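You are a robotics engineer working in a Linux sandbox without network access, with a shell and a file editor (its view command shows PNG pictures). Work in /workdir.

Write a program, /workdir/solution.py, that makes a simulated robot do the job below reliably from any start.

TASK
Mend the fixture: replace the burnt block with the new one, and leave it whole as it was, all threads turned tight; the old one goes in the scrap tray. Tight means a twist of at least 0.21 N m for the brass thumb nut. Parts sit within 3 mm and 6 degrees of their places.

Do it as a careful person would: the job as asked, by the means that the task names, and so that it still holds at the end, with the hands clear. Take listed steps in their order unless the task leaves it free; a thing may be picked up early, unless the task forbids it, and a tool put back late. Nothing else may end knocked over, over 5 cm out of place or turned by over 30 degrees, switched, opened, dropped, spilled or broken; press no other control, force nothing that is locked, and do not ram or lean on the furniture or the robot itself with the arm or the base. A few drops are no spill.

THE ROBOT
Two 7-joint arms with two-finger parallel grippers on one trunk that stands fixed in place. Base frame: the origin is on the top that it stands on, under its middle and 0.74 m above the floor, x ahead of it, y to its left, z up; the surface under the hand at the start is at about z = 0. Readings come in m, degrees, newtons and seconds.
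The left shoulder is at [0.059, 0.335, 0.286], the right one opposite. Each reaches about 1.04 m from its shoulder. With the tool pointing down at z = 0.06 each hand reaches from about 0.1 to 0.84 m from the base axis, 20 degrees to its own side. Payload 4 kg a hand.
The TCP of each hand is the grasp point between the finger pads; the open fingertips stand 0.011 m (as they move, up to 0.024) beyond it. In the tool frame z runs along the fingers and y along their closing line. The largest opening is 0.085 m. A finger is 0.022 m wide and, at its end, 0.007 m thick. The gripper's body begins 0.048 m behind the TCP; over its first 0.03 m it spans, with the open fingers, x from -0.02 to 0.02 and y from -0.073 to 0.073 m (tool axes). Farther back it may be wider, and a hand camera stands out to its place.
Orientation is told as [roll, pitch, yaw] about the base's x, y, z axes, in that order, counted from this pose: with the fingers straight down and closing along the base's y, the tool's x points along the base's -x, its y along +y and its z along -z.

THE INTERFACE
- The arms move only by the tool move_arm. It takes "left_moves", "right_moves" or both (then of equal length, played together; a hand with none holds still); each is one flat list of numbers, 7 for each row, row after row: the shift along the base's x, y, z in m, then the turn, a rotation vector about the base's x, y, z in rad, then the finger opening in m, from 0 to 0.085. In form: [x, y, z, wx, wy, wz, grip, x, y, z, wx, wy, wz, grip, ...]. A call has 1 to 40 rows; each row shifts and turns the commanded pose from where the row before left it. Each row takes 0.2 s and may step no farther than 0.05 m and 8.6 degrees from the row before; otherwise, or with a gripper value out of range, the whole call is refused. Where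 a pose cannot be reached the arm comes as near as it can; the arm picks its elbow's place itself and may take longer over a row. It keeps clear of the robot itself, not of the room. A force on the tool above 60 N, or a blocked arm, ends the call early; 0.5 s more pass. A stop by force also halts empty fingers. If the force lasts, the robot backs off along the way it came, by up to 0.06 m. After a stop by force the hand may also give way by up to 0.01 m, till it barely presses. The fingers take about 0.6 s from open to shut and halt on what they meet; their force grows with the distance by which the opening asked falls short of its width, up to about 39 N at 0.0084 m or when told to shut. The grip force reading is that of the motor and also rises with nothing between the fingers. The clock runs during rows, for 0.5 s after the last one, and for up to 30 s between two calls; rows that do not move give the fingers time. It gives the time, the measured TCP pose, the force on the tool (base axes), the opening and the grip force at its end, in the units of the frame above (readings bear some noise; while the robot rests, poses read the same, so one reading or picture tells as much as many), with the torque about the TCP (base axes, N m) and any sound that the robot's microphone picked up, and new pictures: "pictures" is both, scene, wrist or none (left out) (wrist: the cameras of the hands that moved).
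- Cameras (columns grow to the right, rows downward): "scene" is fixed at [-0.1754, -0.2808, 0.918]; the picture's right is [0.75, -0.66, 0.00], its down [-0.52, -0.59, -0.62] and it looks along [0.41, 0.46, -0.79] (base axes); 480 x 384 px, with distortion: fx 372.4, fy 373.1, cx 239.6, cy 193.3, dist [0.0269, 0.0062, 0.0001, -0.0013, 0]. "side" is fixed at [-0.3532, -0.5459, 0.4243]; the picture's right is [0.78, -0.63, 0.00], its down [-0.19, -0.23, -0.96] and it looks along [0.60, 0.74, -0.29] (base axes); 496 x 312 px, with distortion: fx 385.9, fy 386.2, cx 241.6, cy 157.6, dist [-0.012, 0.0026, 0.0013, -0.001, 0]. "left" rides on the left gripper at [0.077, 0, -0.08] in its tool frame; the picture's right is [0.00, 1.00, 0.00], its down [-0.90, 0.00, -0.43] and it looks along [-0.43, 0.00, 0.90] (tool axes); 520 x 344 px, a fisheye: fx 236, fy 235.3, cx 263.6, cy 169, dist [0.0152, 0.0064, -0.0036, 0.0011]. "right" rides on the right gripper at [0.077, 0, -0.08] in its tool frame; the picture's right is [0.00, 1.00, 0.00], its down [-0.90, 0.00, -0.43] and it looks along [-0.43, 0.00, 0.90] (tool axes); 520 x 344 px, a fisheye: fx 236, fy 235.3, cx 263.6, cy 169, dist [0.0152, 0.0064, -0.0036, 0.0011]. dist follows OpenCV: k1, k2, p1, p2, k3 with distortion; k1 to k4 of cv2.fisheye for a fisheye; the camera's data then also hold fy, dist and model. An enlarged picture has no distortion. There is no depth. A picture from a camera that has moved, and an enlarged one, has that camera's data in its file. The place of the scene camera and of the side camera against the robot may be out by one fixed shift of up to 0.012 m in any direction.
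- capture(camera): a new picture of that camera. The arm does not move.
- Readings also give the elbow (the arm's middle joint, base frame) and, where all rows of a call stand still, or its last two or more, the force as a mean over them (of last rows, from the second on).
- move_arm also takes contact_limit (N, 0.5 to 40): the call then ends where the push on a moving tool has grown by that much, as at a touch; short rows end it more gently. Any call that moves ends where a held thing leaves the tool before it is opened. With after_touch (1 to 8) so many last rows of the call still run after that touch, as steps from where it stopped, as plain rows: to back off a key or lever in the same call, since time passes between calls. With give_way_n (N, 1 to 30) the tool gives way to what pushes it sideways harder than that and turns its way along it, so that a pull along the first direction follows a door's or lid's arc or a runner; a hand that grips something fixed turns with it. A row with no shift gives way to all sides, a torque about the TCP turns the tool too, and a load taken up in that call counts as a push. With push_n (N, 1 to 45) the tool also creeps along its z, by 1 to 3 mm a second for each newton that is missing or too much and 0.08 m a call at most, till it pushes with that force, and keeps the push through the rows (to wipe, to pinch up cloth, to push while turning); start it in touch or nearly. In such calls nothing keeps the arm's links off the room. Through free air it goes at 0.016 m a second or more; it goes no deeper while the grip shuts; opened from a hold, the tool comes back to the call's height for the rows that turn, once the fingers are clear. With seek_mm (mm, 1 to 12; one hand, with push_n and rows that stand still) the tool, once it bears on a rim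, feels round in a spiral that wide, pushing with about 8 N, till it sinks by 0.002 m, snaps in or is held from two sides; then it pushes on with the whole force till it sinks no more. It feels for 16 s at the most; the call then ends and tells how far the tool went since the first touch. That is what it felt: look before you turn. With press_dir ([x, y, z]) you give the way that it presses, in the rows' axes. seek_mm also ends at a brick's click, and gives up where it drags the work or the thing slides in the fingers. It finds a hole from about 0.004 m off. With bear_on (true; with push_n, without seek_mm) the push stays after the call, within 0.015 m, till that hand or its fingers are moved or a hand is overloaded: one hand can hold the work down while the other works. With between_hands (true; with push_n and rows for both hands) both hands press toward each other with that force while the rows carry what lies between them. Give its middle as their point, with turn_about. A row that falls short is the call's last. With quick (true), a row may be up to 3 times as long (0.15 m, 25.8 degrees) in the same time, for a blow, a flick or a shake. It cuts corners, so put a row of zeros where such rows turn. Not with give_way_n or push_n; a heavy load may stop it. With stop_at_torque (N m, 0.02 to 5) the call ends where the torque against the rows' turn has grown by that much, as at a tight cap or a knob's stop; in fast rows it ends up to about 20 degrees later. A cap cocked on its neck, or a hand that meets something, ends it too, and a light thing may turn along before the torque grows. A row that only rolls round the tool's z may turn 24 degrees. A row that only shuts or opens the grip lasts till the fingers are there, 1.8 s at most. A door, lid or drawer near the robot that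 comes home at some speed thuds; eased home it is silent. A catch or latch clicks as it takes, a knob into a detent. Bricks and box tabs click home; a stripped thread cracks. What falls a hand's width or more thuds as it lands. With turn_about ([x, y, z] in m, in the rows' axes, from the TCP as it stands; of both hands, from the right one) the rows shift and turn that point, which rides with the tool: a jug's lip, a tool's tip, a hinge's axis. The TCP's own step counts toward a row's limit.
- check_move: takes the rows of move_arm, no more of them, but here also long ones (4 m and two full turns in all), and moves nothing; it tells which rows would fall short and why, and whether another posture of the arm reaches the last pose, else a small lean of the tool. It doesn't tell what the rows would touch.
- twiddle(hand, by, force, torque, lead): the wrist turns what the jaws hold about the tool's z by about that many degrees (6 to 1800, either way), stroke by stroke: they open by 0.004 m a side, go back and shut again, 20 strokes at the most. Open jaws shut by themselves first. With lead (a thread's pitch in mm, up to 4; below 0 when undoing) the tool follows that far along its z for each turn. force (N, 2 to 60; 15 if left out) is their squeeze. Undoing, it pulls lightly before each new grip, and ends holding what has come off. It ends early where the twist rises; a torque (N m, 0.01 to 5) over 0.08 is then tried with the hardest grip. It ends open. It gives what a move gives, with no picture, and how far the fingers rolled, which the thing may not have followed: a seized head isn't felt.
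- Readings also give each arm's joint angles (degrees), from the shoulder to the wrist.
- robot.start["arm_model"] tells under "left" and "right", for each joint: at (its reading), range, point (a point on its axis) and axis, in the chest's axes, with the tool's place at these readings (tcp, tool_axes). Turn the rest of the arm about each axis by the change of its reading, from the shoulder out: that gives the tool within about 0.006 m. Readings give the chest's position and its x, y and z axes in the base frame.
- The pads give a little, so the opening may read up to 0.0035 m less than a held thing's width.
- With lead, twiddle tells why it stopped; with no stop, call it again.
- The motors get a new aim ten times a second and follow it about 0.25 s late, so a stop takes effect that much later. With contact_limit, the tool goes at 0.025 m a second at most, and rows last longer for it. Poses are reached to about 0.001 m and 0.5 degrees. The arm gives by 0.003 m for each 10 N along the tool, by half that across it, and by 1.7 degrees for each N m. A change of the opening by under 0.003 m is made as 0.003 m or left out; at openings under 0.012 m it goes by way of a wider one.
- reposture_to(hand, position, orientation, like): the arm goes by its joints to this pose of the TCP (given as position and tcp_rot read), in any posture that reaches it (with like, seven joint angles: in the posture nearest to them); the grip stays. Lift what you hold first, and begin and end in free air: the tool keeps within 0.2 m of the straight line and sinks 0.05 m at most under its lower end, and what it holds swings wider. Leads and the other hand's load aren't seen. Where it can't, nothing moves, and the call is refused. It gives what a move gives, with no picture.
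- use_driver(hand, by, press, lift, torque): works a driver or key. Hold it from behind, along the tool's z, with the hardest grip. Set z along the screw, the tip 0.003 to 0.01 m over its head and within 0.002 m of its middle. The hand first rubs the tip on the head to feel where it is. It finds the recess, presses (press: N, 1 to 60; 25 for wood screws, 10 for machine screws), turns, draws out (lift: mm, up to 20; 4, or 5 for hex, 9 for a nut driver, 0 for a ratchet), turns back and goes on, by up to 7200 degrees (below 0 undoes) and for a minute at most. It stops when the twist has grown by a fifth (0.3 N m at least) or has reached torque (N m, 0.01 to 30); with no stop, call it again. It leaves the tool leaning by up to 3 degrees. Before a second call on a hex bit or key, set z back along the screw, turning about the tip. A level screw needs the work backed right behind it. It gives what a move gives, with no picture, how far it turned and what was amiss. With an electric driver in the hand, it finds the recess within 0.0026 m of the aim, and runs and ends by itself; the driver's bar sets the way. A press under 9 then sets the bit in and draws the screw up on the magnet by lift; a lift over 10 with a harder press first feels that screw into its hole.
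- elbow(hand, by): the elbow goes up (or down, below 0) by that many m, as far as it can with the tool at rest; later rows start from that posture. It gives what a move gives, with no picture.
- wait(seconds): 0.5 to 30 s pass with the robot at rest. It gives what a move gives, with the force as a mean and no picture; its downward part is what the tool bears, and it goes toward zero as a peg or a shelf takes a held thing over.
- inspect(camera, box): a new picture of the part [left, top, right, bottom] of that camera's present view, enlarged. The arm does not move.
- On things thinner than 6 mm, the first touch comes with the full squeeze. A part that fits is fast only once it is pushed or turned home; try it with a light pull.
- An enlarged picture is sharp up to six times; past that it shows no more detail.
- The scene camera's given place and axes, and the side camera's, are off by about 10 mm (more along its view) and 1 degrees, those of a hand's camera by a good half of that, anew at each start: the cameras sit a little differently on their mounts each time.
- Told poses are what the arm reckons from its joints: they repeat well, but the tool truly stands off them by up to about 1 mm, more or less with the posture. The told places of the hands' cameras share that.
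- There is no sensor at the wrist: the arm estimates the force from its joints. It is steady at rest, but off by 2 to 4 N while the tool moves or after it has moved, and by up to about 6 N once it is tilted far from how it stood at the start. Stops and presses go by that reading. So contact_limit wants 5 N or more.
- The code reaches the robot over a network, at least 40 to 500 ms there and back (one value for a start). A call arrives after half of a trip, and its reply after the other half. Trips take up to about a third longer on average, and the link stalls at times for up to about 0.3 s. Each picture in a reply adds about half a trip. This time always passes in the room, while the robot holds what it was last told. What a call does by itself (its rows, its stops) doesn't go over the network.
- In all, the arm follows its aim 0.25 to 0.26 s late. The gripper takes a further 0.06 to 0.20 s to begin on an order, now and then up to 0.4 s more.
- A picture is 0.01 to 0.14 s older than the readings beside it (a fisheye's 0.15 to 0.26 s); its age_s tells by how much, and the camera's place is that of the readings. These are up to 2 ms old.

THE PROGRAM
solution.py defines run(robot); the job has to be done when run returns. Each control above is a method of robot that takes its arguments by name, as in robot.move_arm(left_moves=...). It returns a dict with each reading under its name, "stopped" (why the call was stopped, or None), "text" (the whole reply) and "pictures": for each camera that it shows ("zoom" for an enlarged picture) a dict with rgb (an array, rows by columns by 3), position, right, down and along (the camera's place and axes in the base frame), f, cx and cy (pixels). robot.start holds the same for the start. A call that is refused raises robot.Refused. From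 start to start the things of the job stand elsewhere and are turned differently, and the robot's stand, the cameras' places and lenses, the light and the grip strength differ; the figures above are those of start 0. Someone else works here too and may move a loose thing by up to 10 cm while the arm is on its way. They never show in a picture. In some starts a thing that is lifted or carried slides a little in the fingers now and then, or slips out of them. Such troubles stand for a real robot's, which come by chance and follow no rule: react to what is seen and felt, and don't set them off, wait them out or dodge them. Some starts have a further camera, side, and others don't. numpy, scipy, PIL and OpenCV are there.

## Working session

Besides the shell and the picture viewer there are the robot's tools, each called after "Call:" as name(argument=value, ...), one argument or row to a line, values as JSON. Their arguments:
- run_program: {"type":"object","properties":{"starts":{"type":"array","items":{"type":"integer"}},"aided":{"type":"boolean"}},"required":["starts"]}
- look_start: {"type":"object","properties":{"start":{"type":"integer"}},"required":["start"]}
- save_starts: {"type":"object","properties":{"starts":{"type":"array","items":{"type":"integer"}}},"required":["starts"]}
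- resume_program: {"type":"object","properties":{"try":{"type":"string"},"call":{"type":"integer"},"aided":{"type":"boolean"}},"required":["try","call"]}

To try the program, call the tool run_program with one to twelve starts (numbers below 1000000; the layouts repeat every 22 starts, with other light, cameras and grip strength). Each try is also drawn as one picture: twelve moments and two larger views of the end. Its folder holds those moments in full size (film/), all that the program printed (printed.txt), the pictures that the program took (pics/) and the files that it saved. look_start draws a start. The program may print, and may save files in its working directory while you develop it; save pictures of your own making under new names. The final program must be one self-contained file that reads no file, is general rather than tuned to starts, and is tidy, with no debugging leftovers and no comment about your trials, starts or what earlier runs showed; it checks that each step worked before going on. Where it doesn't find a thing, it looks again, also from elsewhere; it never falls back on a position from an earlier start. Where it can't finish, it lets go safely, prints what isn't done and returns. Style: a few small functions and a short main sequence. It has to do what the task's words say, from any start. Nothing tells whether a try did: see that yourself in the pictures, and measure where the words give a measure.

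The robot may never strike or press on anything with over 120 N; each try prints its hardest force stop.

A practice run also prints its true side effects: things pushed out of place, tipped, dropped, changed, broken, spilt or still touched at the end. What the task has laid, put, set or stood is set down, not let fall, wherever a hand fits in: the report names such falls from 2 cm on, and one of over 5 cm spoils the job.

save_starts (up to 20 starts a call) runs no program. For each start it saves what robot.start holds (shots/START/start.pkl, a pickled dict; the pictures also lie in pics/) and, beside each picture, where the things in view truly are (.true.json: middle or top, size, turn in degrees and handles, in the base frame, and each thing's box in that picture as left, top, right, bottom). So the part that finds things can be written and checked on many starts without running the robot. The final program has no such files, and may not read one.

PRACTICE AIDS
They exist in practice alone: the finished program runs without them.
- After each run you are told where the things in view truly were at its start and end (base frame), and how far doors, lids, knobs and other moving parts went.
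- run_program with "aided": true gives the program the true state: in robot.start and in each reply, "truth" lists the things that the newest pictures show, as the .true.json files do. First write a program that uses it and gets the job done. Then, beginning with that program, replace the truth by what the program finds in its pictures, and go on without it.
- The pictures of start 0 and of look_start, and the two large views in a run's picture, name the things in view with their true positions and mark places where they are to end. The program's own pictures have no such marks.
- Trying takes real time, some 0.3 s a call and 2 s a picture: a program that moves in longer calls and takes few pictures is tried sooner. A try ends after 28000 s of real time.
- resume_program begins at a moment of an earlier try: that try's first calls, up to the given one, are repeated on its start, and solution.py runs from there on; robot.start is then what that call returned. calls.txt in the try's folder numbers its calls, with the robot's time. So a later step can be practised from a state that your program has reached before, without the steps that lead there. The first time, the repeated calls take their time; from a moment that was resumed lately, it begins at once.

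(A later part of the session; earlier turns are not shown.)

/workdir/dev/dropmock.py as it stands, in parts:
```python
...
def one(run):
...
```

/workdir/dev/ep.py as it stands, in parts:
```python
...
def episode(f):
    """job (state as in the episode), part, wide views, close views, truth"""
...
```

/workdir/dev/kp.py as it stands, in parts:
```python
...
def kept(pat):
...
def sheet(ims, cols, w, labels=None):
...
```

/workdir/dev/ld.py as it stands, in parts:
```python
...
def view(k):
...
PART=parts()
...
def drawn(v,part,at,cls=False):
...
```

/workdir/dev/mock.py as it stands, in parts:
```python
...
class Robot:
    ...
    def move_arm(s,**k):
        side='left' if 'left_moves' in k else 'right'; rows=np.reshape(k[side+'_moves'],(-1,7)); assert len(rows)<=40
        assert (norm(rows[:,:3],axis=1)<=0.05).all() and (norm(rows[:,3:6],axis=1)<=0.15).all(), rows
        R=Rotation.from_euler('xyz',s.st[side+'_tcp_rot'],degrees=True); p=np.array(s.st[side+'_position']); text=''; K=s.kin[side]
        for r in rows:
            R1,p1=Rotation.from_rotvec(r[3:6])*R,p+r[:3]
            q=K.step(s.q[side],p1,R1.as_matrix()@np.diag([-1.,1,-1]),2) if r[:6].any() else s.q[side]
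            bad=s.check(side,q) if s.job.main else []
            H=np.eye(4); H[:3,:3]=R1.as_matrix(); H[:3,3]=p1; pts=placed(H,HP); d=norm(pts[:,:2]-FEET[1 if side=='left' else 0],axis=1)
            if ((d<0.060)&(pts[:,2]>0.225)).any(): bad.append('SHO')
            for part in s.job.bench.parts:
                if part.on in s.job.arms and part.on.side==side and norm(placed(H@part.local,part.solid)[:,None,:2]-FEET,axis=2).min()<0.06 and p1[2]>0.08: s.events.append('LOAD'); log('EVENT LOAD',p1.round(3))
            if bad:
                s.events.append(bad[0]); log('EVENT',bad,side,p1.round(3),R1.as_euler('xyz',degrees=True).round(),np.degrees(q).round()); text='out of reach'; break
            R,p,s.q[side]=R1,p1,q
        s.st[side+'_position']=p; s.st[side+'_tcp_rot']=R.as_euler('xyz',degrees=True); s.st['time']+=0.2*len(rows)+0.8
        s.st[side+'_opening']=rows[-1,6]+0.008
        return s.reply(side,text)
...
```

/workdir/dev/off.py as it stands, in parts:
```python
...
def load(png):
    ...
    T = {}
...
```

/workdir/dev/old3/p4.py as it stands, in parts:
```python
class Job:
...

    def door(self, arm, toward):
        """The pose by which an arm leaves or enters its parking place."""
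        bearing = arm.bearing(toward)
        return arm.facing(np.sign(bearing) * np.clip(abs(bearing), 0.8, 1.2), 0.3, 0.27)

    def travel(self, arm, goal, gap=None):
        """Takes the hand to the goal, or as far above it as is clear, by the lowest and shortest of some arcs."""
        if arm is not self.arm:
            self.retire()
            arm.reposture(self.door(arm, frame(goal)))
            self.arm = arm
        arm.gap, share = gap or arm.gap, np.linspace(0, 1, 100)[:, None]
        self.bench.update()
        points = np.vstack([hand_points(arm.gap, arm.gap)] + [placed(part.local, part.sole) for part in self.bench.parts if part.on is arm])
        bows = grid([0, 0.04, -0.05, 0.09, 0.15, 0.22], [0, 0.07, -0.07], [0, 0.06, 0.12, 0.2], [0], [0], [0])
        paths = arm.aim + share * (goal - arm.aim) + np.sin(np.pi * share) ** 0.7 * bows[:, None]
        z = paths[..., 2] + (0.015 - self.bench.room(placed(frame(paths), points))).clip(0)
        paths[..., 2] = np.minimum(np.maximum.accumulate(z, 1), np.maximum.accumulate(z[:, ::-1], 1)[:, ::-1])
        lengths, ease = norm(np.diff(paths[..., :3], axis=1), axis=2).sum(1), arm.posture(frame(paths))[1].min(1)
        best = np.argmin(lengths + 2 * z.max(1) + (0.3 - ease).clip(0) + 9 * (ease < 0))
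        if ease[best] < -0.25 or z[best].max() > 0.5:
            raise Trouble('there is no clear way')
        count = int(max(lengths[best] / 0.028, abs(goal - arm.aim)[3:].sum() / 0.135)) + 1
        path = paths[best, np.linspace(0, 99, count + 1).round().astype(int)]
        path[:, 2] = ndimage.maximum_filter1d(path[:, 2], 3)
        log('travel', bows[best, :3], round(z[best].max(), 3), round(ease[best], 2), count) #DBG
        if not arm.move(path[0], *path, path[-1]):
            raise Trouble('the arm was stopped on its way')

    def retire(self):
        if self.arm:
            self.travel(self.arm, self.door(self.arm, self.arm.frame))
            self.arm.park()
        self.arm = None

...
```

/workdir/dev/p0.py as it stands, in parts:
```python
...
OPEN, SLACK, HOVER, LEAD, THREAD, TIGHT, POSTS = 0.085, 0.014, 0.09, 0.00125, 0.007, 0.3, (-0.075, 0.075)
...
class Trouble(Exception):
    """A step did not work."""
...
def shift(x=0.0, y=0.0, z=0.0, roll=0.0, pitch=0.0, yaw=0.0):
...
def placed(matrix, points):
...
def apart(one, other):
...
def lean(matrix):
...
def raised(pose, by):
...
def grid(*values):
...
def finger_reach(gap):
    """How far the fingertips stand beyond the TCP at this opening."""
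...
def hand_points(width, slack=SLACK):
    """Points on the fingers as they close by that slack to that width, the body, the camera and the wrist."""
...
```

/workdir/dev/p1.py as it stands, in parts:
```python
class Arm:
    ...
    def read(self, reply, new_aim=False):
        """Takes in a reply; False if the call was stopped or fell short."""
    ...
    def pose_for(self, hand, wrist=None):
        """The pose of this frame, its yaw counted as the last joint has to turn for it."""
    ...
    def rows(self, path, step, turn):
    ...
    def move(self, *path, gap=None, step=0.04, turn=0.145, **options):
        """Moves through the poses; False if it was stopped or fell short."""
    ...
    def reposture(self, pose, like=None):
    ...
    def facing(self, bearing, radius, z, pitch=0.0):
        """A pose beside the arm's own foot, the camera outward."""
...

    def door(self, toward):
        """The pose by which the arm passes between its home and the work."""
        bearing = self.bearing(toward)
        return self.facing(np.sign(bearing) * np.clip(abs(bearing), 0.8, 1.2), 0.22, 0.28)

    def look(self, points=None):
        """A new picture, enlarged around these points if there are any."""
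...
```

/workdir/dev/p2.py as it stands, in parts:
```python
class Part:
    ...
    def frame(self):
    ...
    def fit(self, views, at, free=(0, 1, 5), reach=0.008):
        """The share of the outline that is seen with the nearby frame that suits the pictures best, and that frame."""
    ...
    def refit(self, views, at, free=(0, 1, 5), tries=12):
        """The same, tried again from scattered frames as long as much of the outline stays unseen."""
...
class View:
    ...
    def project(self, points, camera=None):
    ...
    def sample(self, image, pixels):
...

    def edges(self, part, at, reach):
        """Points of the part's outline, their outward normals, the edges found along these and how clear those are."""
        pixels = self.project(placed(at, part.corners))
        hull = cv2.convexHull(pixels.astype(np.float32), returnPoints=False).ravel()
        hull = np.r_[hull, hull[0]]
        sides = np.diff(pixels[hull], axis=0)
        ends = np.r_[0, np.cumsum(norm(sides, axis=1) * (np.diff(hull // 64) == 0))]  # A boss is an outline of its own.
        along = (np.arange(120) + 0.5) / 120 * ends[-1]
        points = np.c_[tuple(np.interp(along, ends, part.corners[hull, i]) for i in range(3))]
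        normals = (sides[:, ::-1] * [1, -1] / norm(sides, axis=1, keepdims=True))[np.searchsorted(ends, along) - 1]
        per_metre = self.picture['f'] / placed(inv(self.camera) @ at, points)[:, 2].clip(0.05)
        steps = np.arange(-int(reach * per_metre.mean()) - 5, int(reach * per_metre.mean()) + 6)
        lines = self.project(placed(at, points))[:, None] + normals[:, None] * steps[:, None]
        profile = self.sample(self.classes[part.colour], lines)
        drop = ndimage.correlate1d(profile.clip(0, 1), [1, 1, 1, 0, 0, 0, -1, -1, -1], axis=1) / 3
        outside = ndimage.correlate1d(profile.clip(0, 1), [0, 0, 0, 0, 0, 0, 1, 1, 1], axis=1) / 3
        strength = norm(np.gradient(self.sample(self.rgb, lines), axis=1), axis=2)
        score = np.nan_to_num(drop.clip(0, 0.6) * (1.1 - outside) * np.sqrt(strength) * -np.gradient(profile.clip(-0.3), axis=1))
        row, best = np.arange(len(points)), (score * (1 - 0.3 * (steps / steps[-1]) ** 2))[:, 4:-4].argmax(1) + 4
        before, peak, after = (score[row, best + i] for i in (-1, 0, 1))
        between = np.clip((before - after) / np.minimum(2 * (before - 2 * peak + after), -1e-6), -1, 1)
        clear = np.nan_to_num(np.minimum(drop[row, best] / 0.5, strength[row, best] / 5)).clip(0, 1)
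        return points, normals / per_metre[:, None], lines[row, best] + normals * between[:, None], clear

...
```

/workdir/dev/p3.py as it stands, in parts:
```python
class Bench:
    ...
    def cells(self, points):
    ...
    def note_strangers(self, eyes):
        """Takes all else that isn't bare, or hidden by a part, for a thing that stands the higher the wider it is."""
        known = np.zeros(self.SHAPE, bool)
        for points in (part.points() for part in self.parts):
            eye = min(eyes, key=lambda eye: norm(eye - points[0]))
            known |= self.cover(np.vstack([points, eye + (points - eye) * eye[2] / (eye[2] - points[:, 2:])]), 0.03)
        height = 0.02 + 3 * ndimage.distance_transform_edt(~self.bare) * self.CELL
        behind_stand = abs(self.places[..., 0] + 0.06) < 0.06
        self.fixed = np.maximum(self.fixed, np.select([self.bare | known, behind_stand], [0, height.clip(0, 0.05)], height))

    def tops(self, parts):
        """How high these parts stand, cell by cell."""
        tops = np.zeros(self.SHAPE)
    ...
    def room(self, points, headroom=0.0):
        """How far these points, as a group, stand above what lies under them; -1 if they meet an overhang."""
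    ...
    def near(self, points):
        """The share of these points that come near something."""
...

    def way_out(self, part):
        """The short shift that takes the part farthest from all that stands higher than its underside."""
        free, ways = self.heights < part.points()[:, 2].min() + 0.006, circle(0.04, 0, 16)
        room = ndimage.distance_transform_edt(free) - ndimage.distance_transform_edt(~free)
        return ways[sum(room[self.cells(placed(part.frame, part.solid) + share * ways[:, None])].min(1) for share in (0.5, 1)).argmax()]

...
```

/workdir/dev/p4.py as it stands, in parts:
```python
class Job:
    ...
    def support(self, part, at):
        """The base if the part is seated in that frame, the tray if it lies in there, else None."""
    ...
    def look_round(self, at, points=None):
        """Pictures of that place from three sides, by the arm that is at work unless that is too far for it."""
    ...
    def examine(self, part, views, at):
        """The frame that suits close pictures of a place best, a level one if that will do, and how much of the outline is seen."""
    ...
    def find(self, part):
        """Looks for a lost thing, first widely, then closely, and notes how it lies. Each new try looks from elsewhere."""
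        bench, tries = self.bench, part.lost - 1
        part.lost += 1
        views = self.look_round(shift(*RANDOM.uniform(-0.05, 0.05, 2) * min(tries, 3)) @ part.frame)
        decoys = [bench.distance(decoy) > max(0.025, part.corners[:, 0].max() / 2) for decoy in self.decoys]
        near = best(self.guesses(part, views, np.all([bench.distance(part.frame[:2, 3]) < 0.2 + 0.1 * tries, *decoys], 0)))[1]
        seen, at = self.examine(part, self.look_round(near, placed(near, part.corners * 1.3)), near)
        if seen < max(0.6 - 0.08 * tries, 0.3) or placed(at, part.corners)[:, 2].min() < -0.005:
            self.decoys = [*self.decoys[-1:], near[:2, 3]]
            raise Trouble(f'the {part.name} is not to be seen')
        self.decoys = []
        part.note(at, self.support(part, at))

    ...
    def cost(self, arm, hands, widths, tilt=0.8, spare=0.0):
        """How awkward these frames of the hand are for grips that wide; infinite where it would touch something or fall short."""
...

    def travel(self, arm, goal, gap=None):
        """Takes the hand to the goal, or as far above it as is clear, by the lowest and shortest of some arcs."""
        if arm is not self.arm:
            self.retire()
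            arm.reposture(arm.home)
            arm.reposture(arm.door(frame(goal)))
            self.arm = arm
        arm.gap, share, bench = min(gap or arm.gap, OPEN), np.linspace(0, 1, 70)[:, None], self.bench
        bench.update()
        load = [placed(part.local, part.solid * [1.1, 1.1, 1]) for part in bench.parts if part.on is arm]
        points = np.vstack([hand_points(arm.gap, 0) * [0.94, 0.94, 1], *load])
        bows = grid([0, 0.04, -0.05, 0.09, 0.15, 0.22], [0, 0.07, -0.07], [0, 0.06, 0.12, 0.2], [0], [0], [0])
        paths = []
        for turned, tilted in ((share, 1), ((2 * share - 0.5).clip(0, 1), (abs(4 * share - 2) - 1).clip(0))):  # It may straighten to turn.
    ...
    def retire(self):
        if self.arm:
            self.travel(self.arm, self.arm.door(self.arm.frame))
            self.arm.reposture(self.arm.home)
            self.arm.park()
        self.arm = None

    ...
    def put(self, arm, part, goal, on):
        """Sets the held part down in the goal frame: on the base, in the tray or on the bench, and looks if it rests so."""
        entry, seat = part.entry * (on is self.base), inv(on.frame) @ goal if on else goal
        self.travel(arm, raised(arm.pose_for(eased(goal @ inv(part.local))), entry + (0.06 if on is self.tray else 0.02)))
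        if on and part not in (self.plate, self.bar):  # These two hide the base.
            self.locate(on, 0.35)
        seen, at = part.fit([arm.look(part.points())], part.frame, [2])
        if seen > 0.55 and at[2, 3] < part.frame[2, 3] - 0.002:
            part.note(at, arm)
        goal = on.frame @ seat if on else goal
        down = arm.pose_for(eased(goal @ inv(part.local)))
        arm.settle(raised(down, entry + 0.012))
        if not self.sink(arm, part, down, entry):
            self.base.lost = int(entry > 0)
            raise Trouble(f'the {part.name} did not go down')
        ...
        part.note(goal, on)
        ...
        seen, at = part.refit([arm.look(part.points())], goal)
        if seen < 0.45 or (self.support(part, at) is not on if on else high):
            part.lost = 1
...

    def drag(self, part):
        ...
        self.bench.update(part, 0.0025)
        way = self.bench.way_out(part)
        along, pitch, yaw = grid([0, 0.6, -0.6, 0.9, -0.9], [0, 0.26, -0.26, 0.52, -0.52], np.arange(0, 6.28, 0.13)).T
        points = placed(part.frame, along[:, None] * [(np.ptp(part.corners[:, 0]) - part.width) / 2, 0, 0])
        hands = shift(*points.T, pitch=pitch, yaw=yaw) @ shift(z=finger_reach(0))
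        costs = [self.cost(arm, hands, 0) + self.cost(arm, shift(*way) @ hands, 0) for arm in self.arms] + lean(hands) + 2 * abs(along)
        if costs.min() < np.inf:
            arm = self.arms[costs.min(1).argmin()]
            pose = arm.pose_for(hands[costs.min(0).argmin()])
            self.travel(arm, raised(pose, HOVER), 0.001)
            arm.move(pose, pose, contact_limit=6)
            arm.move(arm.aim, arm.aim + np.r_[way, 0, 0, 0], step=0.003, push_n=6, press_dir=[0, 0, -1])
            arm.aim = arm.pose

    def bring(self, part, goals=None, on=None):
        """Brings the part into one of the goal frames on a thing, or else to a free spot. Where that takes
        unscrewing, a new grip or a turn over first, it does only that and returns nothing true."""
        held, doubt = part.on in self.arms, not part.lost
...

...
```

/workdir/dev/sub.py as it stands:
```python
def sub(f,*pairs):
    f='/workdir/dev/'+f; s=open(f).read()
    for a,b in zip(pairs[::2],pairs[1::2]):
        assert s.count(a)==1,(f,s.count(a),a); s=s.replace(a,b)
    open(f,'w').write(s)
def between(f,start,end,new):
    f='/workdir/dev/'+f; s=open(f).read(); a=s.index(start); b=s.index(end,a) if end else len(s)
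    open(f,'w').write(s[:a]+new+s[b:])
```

View /workdir/dev/v.png

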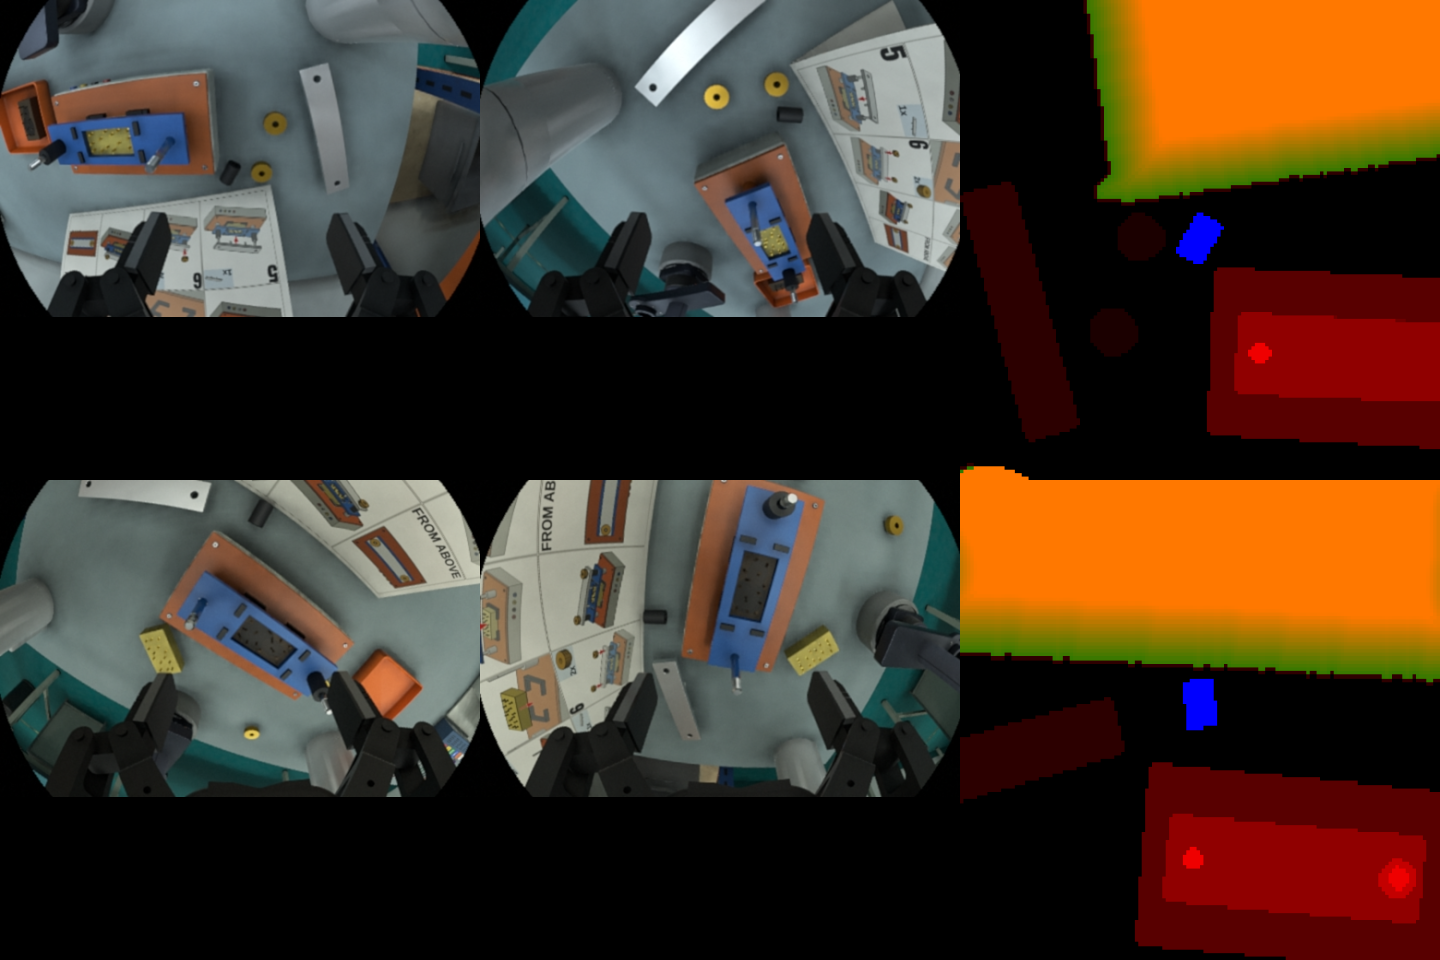

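```bash
cd /workdir; cat > /tmp/a.py <<'E'
exec(open('/workdir/dev/ld.py').read())
ims=[]
for pat in ('031_start123','031_start126','031_start116','031_start120'):
    ks=[k for k in kept(pat) if k['name']=='burnt block' and k['zoom'] and k['at'][2,3]<0.025 and k['tag']!='find']
    k=ks[-1]; v=view(k); p=PART['burnt block']; s,at=p.refit([v],k['at']); print(pat,k['tag'],s)
    ims+=[drawn(v,p,at),drawn(v,p,at,True)]
sheet(ims,4,330)
E
grep -n "def sheet" -A8 dev/kp.py; python3 /tmp/a.py
```

```text
12:def sheet(ims, cols, w, labels=None):
13-    ims=[cv2.resize(i,(w,int(w*i.shape[0]/i.shape[1])),interpolation=cv2.INTER_AREA) for i in ims]
14-    h=max(i.shape[0] for i in ims); rows=-(-len(ims)//cols); S=np.zeros((rows*h,cols*w,3),np.uint8)
15-    for n,i in enumerate(ims):
16-        S[n//cols*h:n//cols*h+i.shape[0], n%cols*w:(n%cols+1)*w]=i
17-        if labels: cv2.putText(S,labels[n],(n%cols*w+3,n//cols*h+12),0,.4,(255,0,255),1)
18-    cv2.imwrite('/workdir/dev/v.png',S[...,::-1])
19-if __name__=='__main__':
20-    pat,tag,name,cols,w,n=sys.argv[1:7]
031_start123 locate 0.935434
031_start126 locate 0.95194304Traceback (most recent call last):
  File "/tmp/a.py", line 5, in <module>
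    k=ks[-1]; v=view(k); p=PART['burnt block']; s,at=p.refit([v],k['at']); print(pat,k['tag'],s)
      ~~^^^^
IndexError: list index out of range
```

```bash
cd /workdir; cat > /tmp/a.py <<'E'
exec(open('/workdir/dev/ld.py').read())
ims=[]
for pat in ('031_start123','031_start126','031_start116','031_start120'):
    k=[k for k in kept(pat) if k['name']=='scrap tray' and k['tag']=='put'][-1]
    v=view(k); p=PART['burnt block']; s,at=p.refit([v],[f for n,f,*_ in k['parts'] if n=='burnt block'][0]); print(pat,k['tag'],s)
    ims+=[drawn(v,p,at),drawn(v,p,at,True)]
sheet(ims,4,330)
E
python3 /tmp/a.py
```

```text
031_start123 put 0.425
031_start126 put 0.43333334
031_start116 put 0.55833334
031_start120 put 0.40833333
```

View /workdir/dev/v.png

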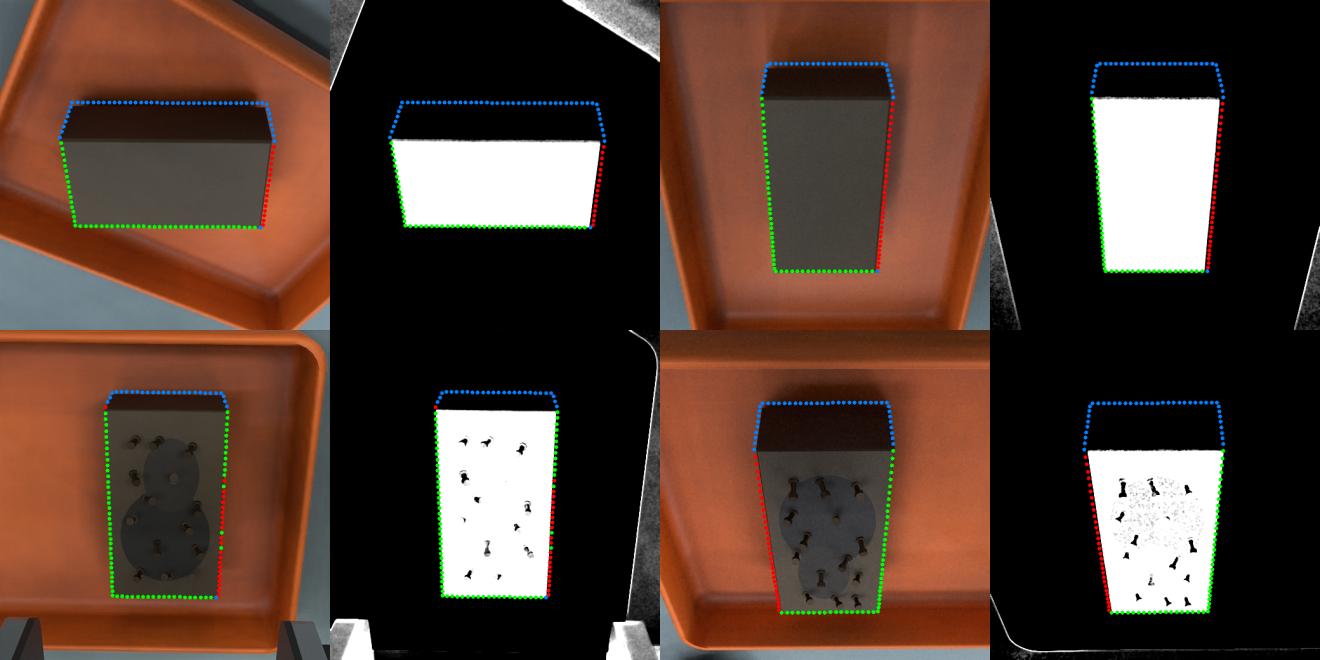

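```bash
cd /workdir; ls /tmp/eps | grep -c plate; cat > /tmp/a.py <<'E'
exec(open('/workdir/dev/ep.py').read())
ims=[];labs=[];out=[]
for f in sorted(glob.glob('/tmp/eps/*plate.pkl')):
    job,part,wide,close,t,e=episode(f)
    if len(close)<3 or not e['first']: continue
    c=np.array(t['centre']); 
    if 20<t.get('tilt',0)<160: continue
    at=shift(*(c-[0,0,0.002*np.cos(np.radians(t.get('tilt',0)))]),yaw=np.radians(t['yaw']))
    s,at=part.fit(close,at,range(6))
    if s<0.6: continue
    g=grid(np.arange(-0.03,0.03,0.0005),np.arange(-0.095,0.095,0.0005),[0.006])[:,[1,0,2]]
    im=np.nanmean([v.sample(v.rgb,v.project(placed(at,g)).reshape(120,380,2)) for v in close],0)
    ims.append(np.nan_to_num(im).astype(np.uint8)); labs.append(f"{f[9:-10]} {t.get('tilt')}"); out.append((f,at,t.get('tilt',0)))
pickle.dump(out,open('/tmp/plates.pk','wb')); print(len(out)); sheet(ims[-24:],4,380,labs[-24:])
E
python3 /tmp/a.py 2>&1 | tail -3
```

```text
59
                            ~~~~~~~^^^
  File "<string>", line 7, in episode
AssertionError: /tmp/eps/024_7_088_plate.pkl
```

View /workdir/dev/v.png

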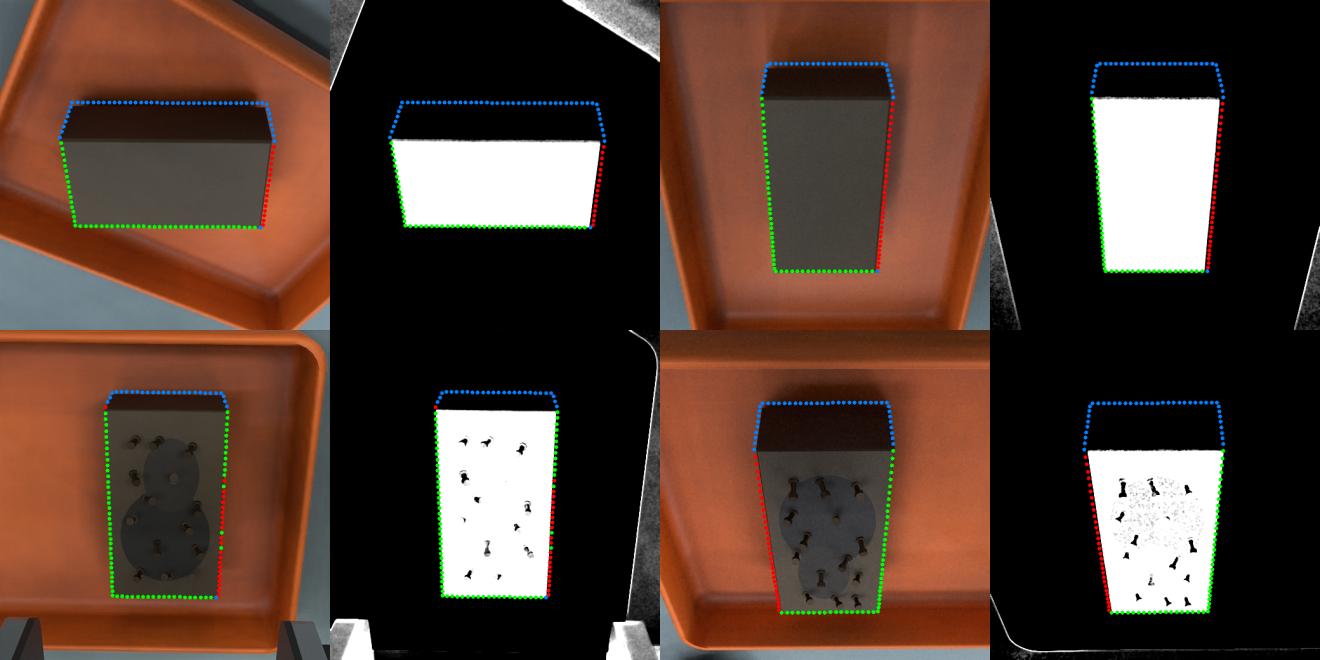

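```bash
cd /workdir; sed -i "s#glob.glob('/tmp/eps/\*plate.pkl')#glob.glob('/tmp/eps/02[6-9]*plate.pkl')+glob.glob('/tmp/eps/03*plate.pkl')#" /tmp/a.py; rm dev/v.png; python3 /tmp/a.py 2>&1 | tail -3
```

```text
39
```

View /workdir/dev/v.png

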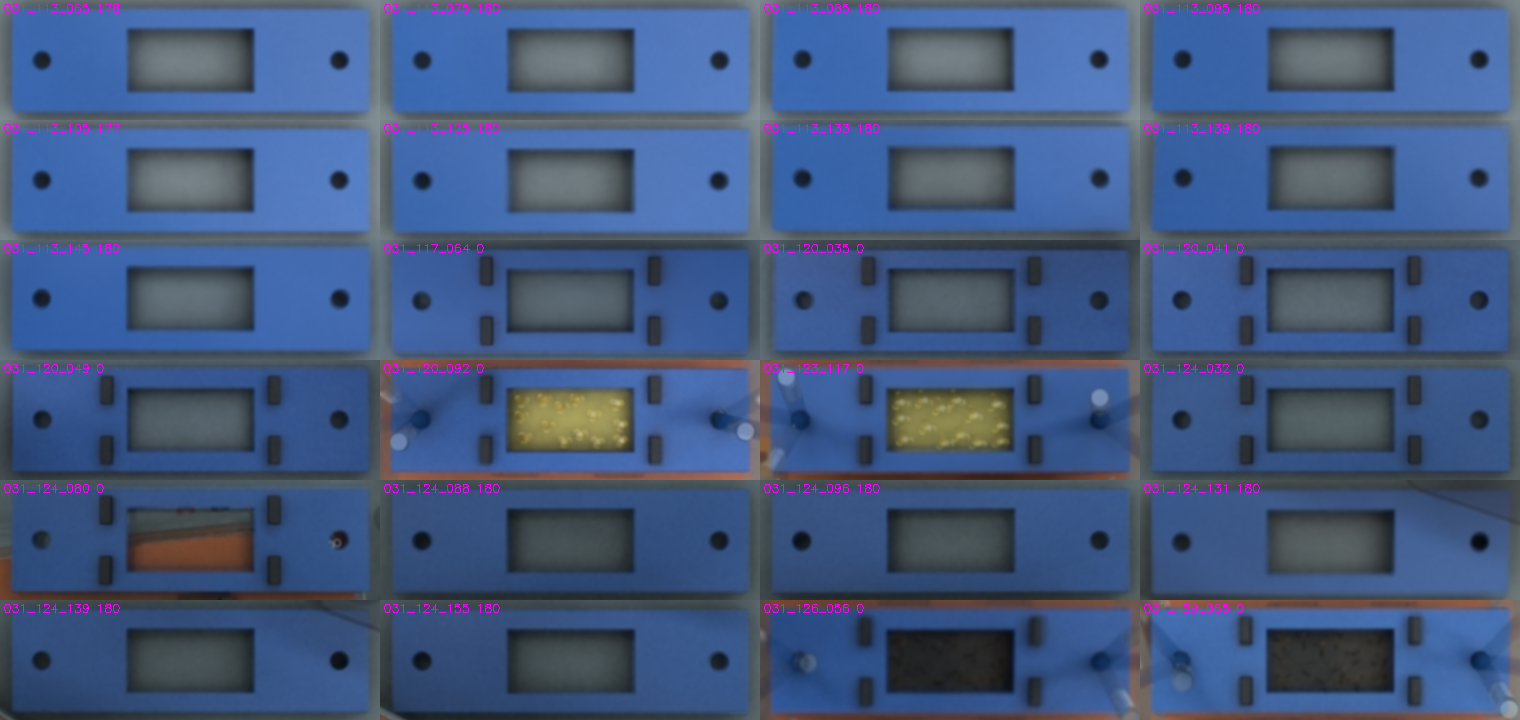

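```bash
cd /workdir; cat > /tmp/a.py <<'E'
exec(open('/workdir/dev/ep.py').read())
R={0:[],1:[]}
for f,at,tilt in pickle.load(open('/tmp/plates.pk','rb')):
    job,part,wide,close,t,e=episode(f)
    pads=placed(at,grid([-0.042, 0.042], [-0.015, 0.015], [0.006]))
    R[tilt>90].append(round(float(np.nanmean([v.sample(v.classes['blue'],v.project(pads)[None]) for v in close])),2))
print(sorted(R[0]),sorted(R[1]))
E
python3 /tmp/a.py; mkdir -p dev/old9; cp dev/p?.py dev/old9/
```

```text
[-0.39, -0.37, -0.37, -0.37, -0.37, -0.36, -0.35, -0.35, -0.34, -0.34, -0.34, -0.33, -0.33, -0.32, -0.32, -0.32, -0.3, -0.3, -0.24, -0.24, -0.18] [1.16, 1.21, 1.22, 1.24, 1.24, 1.26, 1.3, 1.32, 1.35, 1.37, 1.44, 1.46, 1.46, 1.47, 1.48, 1.48, 1.55, 1.59]
```

```bash
cd /workdir/dev; cat > /tmp/e.py <<'E'
import sys; sys.path.insert(0,'/workdir/dev')
from sub import *
sub('p1.py','''    def door(self, toward):
        """The pose by which the arm passes between its home and the work."""
        bearing = self.bearing(toward)
        return self.facing(np.sign(bearing) * np.clip(abs(bearing), 0.8, 1.2), 0.22, 0.28)

''','')
sub('p3.py','''        self.fixed = np.maximum(self.fixed, np.select([self.bare | known, behind_stand], [0, height.clip(0, 0.05)], height))
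''','''        self.fixed = np.maximum(self.fixed, np.select([self.bare | known, behind_stand], [0, height.clip(0, 0.05)], height))
        y, top = self.places[..., 1], np.r_[self.places[self.bare, 1], -0.4, 0.4]
        self.ceiling[(y < top.min()) | (y > top.max())] = -1  # Shelves may stand right at the bench's ends.
''',
'''    def way_out(self, part):
        """The short shift that takes the part farthest from all that stands higher than its underside."""''',
'''    def ways_out(self, part):
        """The short shifts that take the part farthest from all that stands higher than its underside, the best first."""''',
'''        return ways[sum(room[self.cells(placed(part.frame, part.solid) + share * ways[:, None])].min(1) for share in (0.5, 1)).argmax()]''',
'''        return ways[np.argsort(-sum(room[self.cells(placed(part.frame, part.solid) + share * ways[:, None])].min(1) for share in (0.5, 1)))[:7]]''')
sub('p4.py','''    def travel(self, arm, goal, gap=None):''','''    def door(self, arm, toward):
        """The pose by which the arm passes between its home and the work: on that side, if there is room, else on the inner one."""
        bearing = arm.bearing(toward)
        direct, inner = (arm.facing(np.sign(side) * np.clip(abs(bearing), 0.8, 1.2), 0.22, 0.28) for side in (bearing, arm.sense))
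        return direct if self.bench.room(placed(frame(direct), hand_points(OPEN))) > -1 else inner

    def travel(self, arm, goal, gap=None):''',
'arm.reposture(arm.door(frame(goal)))','arm.reposture(self.door(arm, frame(goal)))',
'self.arm.door(self.arm.frame)','self.door(self.arm, self.arm.frame)',
"        if seen < 0.45 or (self.support(part, at) is not on if on else high):","        if seen < (0.3 if on is self.tray else 0.45) or (self.support(part, at) is not on if on else high):",
'''        seen, at = self.examine(part, self.look_round(near, placed(near, part.corners * 1.3)), near)
        if seen < max(0.6 - 0.08 * tries, 0.3) or placed(at, part.corners)[:, 2].min() < -0.005:
            self.decoys = [*self.decoys[-1:], near[:2, 3]]
            raise Trouble(f'the {part.name} is not to be seen')
''','''        views = self.look_round(near, placed(near, part.corners * 1.3))
        seen, at = self.examine(part, views, near)
        twin = any(other is not part and other.name == part.name and apart(at, other.frame) < 0.01 for other in bench.parts)
        if twin or seen < max(0.6 - 0.08 * tries, 0.3) or placed(at, part.corners)[:, 2].min() < -0.005:
            self.decoys = [*self.decoys[-1:], near[:2, 3]]
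            raise Trouble(f'the {part.name} is not to be seen')
        if part is self.plate and not any(view.pads(at) for view in views) or part is self.bar and lean(at) < 0.2 and at[2, 3] < 0.016:
            raise Trouble(f'the {part.name} lies upside down')
''')
between('p4.py','        way = self.bench.way_out(part)','    def bring(','''        along, pitch, yaw = grid([0, 0.6, -0.6, 0.9, -0.9], [0, 0.26, -0.26, 0.52, -0.52], np.arange(0, 6.28, 0.13)).T
        points = placed(part.frame, along[:, None] * [(np.ptp(part.corners[:, 0]) - part.width) / 2, 0, 0])
        hands = shift(*points.T, pitch=pitch, yaw=yaw) @ shift(z=finger_reach(0))
        for way in self.bench.ways_out(part):
            costs = [self.cost(arm, hands, 0) + self.cost(arm, shift(*way) @ hands, 0) for arm in self.arms] + lean(hands) + 2 * abs(along)
            if costs.min() < np.inf:
                arm = self.arms[costs.min(1).argmin()]
                pose = arm.pose_for(hands[costs.min(0).argmin()])
                self.travel(arm, raised(pose, HOVER), 0.001)
                arm.move(pose, pose, contact_limit=6)
                arm.move(arm.aim, arm.aim + np.r_[way, 0, 0, 0], step=0.003, push_n=6, press_dir=[0, 0, -1])
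                arm.aim = arm.pose
                return

''')
sub('p2.py','''    def edges(self, part, at, reach):''','''    def pads(self, at):
        """Whether the dark pads show on top of the nest plate in that frame."""
        pixels = self.project(placed(at, grid([-0.042, 0.042], [-0.015, 0.015], [0.006])))
        return self.sample(self.classes['blue'], pixels[None]).mean() < 0.6

    def edges(self, part, at, reach):''')
E
python3 /tmp/e.py; grep -n "def bring" -B22 p4.py | head -30; cat dm.sh; sed -n 1,200p dropmock.py | tail -45
```

```text
336-            raise Trouble(f'the {part.name} does not rest where it was put')
337-        part.note(goal if entry else at, on)
338-        if entry:
339-            self.locate(on, 0.35)
340-
341-    def drag(self, part):
342-        """Draws a part that is hemmed in toward the open, with the shut fingertips pressed on it."""
343-        self.bench.update(part, 0.0025)
344-        along, pitch, yaw = grid([0, 0.6, -0.6, 0.9, -0.9], [0, 0.26, -0.26, 0.52, -0.52], np.arange(0, 6.28, 0.13)).T
345-        points = placed(part.frame, along[:, None] * [(np.ptp(part.corners[:, 0]) - part.width) / 2, 0, 0])
346-        hands = shift(*points.T, pitch=pitch, yaw=yaw) @ shift(z=finger_reach(0))
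347-        for way in self.bench.ways_out(part):
348-            costs = [self.cost(arm, hands, 0) + self.cost(arm, shift(*way) @ hands, 0) for arm in self.arms] + lean(hands) + 2 * abs(along)
349-            if costs.min() < np.inf:
350-                arm = self.arms[costs.min(1).argmin()]
351-                pose = arm.pose_for(hands[costs.min(0).argmin()])
352-                self.travel(arm, raised(pose, HOVER), 0.001)
353-                arm.move(pose, pose, contact_limit=6)
354-                arm.move(arm.aim, arm.aim + np.r_[way, 0, 0, 0], step=0.003, push_n=6, press_dir=[0, 0, -1])
355-                arm.aim = arm.pose
356-                return
357-
358:    def bring(self, part, goals=None, on=None):
#!/bin/bash
cd /workdir; rm -f /tmp/dm*.txt; timeout 575 python3 dev/dropmock.py "$@" 2>&1 | sed 's/thumb nut//; s/the arm was stopped /stop/g; s/there is no clear wa/noclear/g; s/there is no way to m/noway/g; s/cpu [0-9]*//' | cut -c1-130
        t=T[name]; c=t.get('centre',t.get('top')); part.note(shift(c[0],c[1],yaw=np.radians(t['yaw']))@part.lies[0])
    for a in job.arms: a.calibrated=True
    Job.locate=lambda *a:True; Arm.look=lambda s,points=None: None
    def find(self,part):
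        if part.lost and STATE['troubles'][-1:] and 'no way' in STATE['troubles'][-1]:
            if not STATE.pop('dragged',0): STATE['troubles']+=['']; raise Stop()
        part.lost=0
    Job.find=find
    drag=Job.drag
    def drag2(self,part):
        t=STATE['t'],r.st['time']; drag(self,part)
        if r.st['time']>t[1]: self.bench.update(part,0.0025); w=self.bench.way_out(part); part.note(shift(*w*0.8)@part.frame); STATE['dragged']=1; log('DRAG',w.round(3)); r.events.append('drag')
    Job.drag=drag2
    job.travel(job.main,job.upright(job.main,job.base.frame@shift(z=0.19),0),OPEN); job.keep_room(); job.insist(job.stage,job.new)
    steps=[(p,) for p in [*job.nuts,job.bar,*job.spacers,job.plate]]+[(job.burnt,tray_places(job.burnt),job.tray)]+[(p,p.seat@p.turns,job.base) for p in [job.new,job.plate,*job.spacers,job.bar,*job.nuts]]
    out=[]
    for part,*where in steps:
        snap=lambda:[(p,p.on,p.local.copy()) for p in job.bench.parts]
        def restore(s):
            for p,on,l in s: p.on,p.local,p.lost=on,l,0
        a=part.frame; s0=snap(); job.insist(job.bring,part,*where); b=part.frame; s1=snap()
        for _ in range(N*any(n in part.name for n in NAMESEL)):
            restore(s0); job.bench.update(part,0); lie=int(rng.integers(len(part.lies)))
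            for _ in range(200):
                u=rng.random(); xy=a[:2,3]*u+b[:2,3]*(1-u)+rng.normal(0,0.04,2); F=shift(*xy,yaw=rng.uniform(0,6.28))@part.lies[lie]
                if job.bench.heights[job.bench.cover(placed(F,part.corners),0.002)].max()==0: break
            else: continue
            part.note(F); LOG.clear(); t=time.time(); STATE['troubles']=[]; r.events.clear()
            gap=ndimage.distance_transform_edt(job.bench.heights==0)[job.bench.cover(placed(F,part.corners))].min()*2.5
            try: job.insist(job.bring,part,*where); res='ok'
            except (Trouble,Stop) as e: res='FAIL '+str(e)[:24]
            n=sum(l.startswith('== bring') for l in LOG)
            out.append((part.name,lie,res,n,f"{start} {part.name} {'back' if where else 'off'} lie {lie} at {xy.round(3)} yaw {pose_of(F@inv(part.lies[lie]))[5]:.2f} gap {gap:.0f} n {n} {res} cpu {time.time()-t:.0f} {[x[:20] for x in STATE['troubles'][:2]]} {r.events[:4]}"))
            if res!='ok' or n>3 or r.events: open(f'/tmp/dm{start}_{len(out)}.txt','w').write(out[-1][-1]+'\n'+'\n'.join(LOG))
            if part.on in job.arms or res!='ok': job.arm.reposture(job.arm.door(job.base.frame))
        restore(s1)
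    return out
if __name__=='__main__':
    runs=[os.path.basename(d) for a in ARGS[0].split(',') for d in sorted(glob.glob('/workdir/runs/'+a))]; res=[]
    with Pool(2,maxtasksperchild=1) as p:
        for o in p.imap(one,runs):
            res+=o
            for x in o:
                if x[2]!='ok' or x[3]>4 or not x[-1].endswith('[]'): print(x[-1],flush=True)
    for key in sorted({x[:2] for x in res}): print(key,''.join(str(min(x[3],9)) if x[2]=='ok' else 'F' for x in res if x[:2]==key))
```

```bash
cd /workdir/dev; python3 - <<'E'
import sys; sys.path.insert(0,'/workdir/dev')
from sub import *
sub('mock.py',"        assert (norm(rows[:,:3],axis=1)<=0.05)","        if 'push_n' in k: s.pushed=rows[:,:3].sum(0)\n        assert (norm(rows[:,:3],axis=1)<=0.05)")
sub('dropmock.py',"w=self.bench.way_out(part);","w=r.pushed;","job.arm.door(job.base.frame)","job.door(job.arm,job.base.frame)")
E
cd ..; (timeout 1500 python3 dev/mock.py $(cat dev/all.txt) > /tmp/mock_all.txt 2>&1 &) ; sleep 570; cut -c1-170 /tmp/mock_all.txt
```

```text
22 llrnrrrnrrrrrrrrrr [15, 15, '-', '-', 15, 15, 15] ['8/2', '10/3', '8/6', [275, 275]] [] rc 39 5 main ri t 1285.4 troubles 0 [] cpu 38
23 llrrrrrrrrrrrrrr [30] ['5/2', '5/-1', '4/-0', [275, 275]] [] rc 26 3 main ri t 1185.8000000000004 troubles 0 [] cpu 39
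46 lllllllllllllll [30] ['18/1', '12/2', '11/-3', [275, 275]] [] rc 15 2 main le t 1030.4000000000017 troubles 0 [] cpu 37
25 rrllllllllllllll [] ['4/2', '8/-2', '2/-1', [275, 275]] [] rc 23 4 main le t 1136.4000000000008 troubles 0 [] cpu 39
26 rrllllllllllllll [30] ['9/-2', '5/-3', '10/-3', [275, 275]] [] rc 30 7 main le t 1201.4 troubles 0 [] cpu 40
27 llrrrrrrrrrrrrrr [] ['6/2', '2/-1', '4/7', [275, 275]] [] rc 29 4 main ri t 1185.400000000001 troubles 0 [] cpu 38
28 lllrrrrrrrrrrrrrr [15, 15, 15, 30] ['10/-0', '8/-1', '8/6', [275, 275]] ['MAST'] rc 35 9 main ri t 1274.0 troubles 1 ['the arm was stopped on its way'] cpu 41
29 lllllllllllllll [15] ['13/2', '22/1', '17/-2', [275, 275]] [] rc 17 6 main le t 1061.8000000000015 troubles 0 [] cpu 34
30 llrrrrrrrrrrrrrr [30] ['6/2', '6/1', '22/-6', [275, 275]] [] rc 25 8 main ri t 1185.2000000000005 troubles 0 [] cpu 40
31 llrrrrrrrrrrrrrr [15] ['7/2', '16/-2', '10/-0', [149, 275]] [] rc 32 6 main ri t 1236.4000000000008 troubles 0 [] cpu 39
32 lllllllllllllll [30] ['18/-4', '11/2', '8/-2', [275, 275]] [] rc 26 5 main le t 1099.400000000001 troubles 0 [] cpu 33
33 lllllllllllllll [15] ['6/2', '17/-2', '9/3', [275, 275]] [] rc 28 6 main le t 1111.000000000001 troubles 0 [] cpu 33
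34 llrnrrrrrrrrrrrrr ['-'] ['5/2', '12/1', '7/0', [275, 275]] [] rc 39 9 main ri t 1270.5999999999992 troubles 0 [] cpu 38
35 llrrrrrrrrrrrrrr [] ['9/2', '5/3', '7/3', [275, 275]] [] rc 27 4 main ri t 1173.6000000000008 troubles 0 [] cpu 39
36 llllllllllllll [] ['6/2', '9/0', '11/-7', [275, 275]] [] rc 14 4 main le t 992.6000000000016 troubles 0 [] cpu 34
37 rrrrrrrrrrrrrrr [30] ['17/-0', '14/1', '11/0', [132, 275]] [] rc 35 6 main ri t 1192.8000000000004 troubles 0 [] cpu 36
38 llrrrrrrrrrrrrrr [] ['23/-0', '19/2', '19/1', [155, 275]] [] rc 33 6 main ri t 1230.6000000000001 troubles 0 [] cpu 39
17 llrrrrrrrrrrrrrr [15, 15] ['17/2', '22/-2', '14/-5', [275, 275]] [] rc 18 5 main ri t 1111.200000000001 troubles 0 [] cpu 39
40 rrllllllllllllll [] ['18/2', '4/1', '11/-1', [275, 275]] [] rc 25 9 main le t 1162.8000000000009 troubles 0 [] cpu 41
41 llrrrrrrrrrrrrrr [] ['3/2', '6/2', '5/-7', [275, 206]] [] rc 40 7 main ri t 1270.3999999999994 troubles 0 [] cpu 39
21 llrrrrrrrrrrrrrr [] ['11/2', '8/-1', '10/1', [275, 172]] [] rc 24 5 main ri t 1161.2000000000016 troubles 0 [] cpu 37
```

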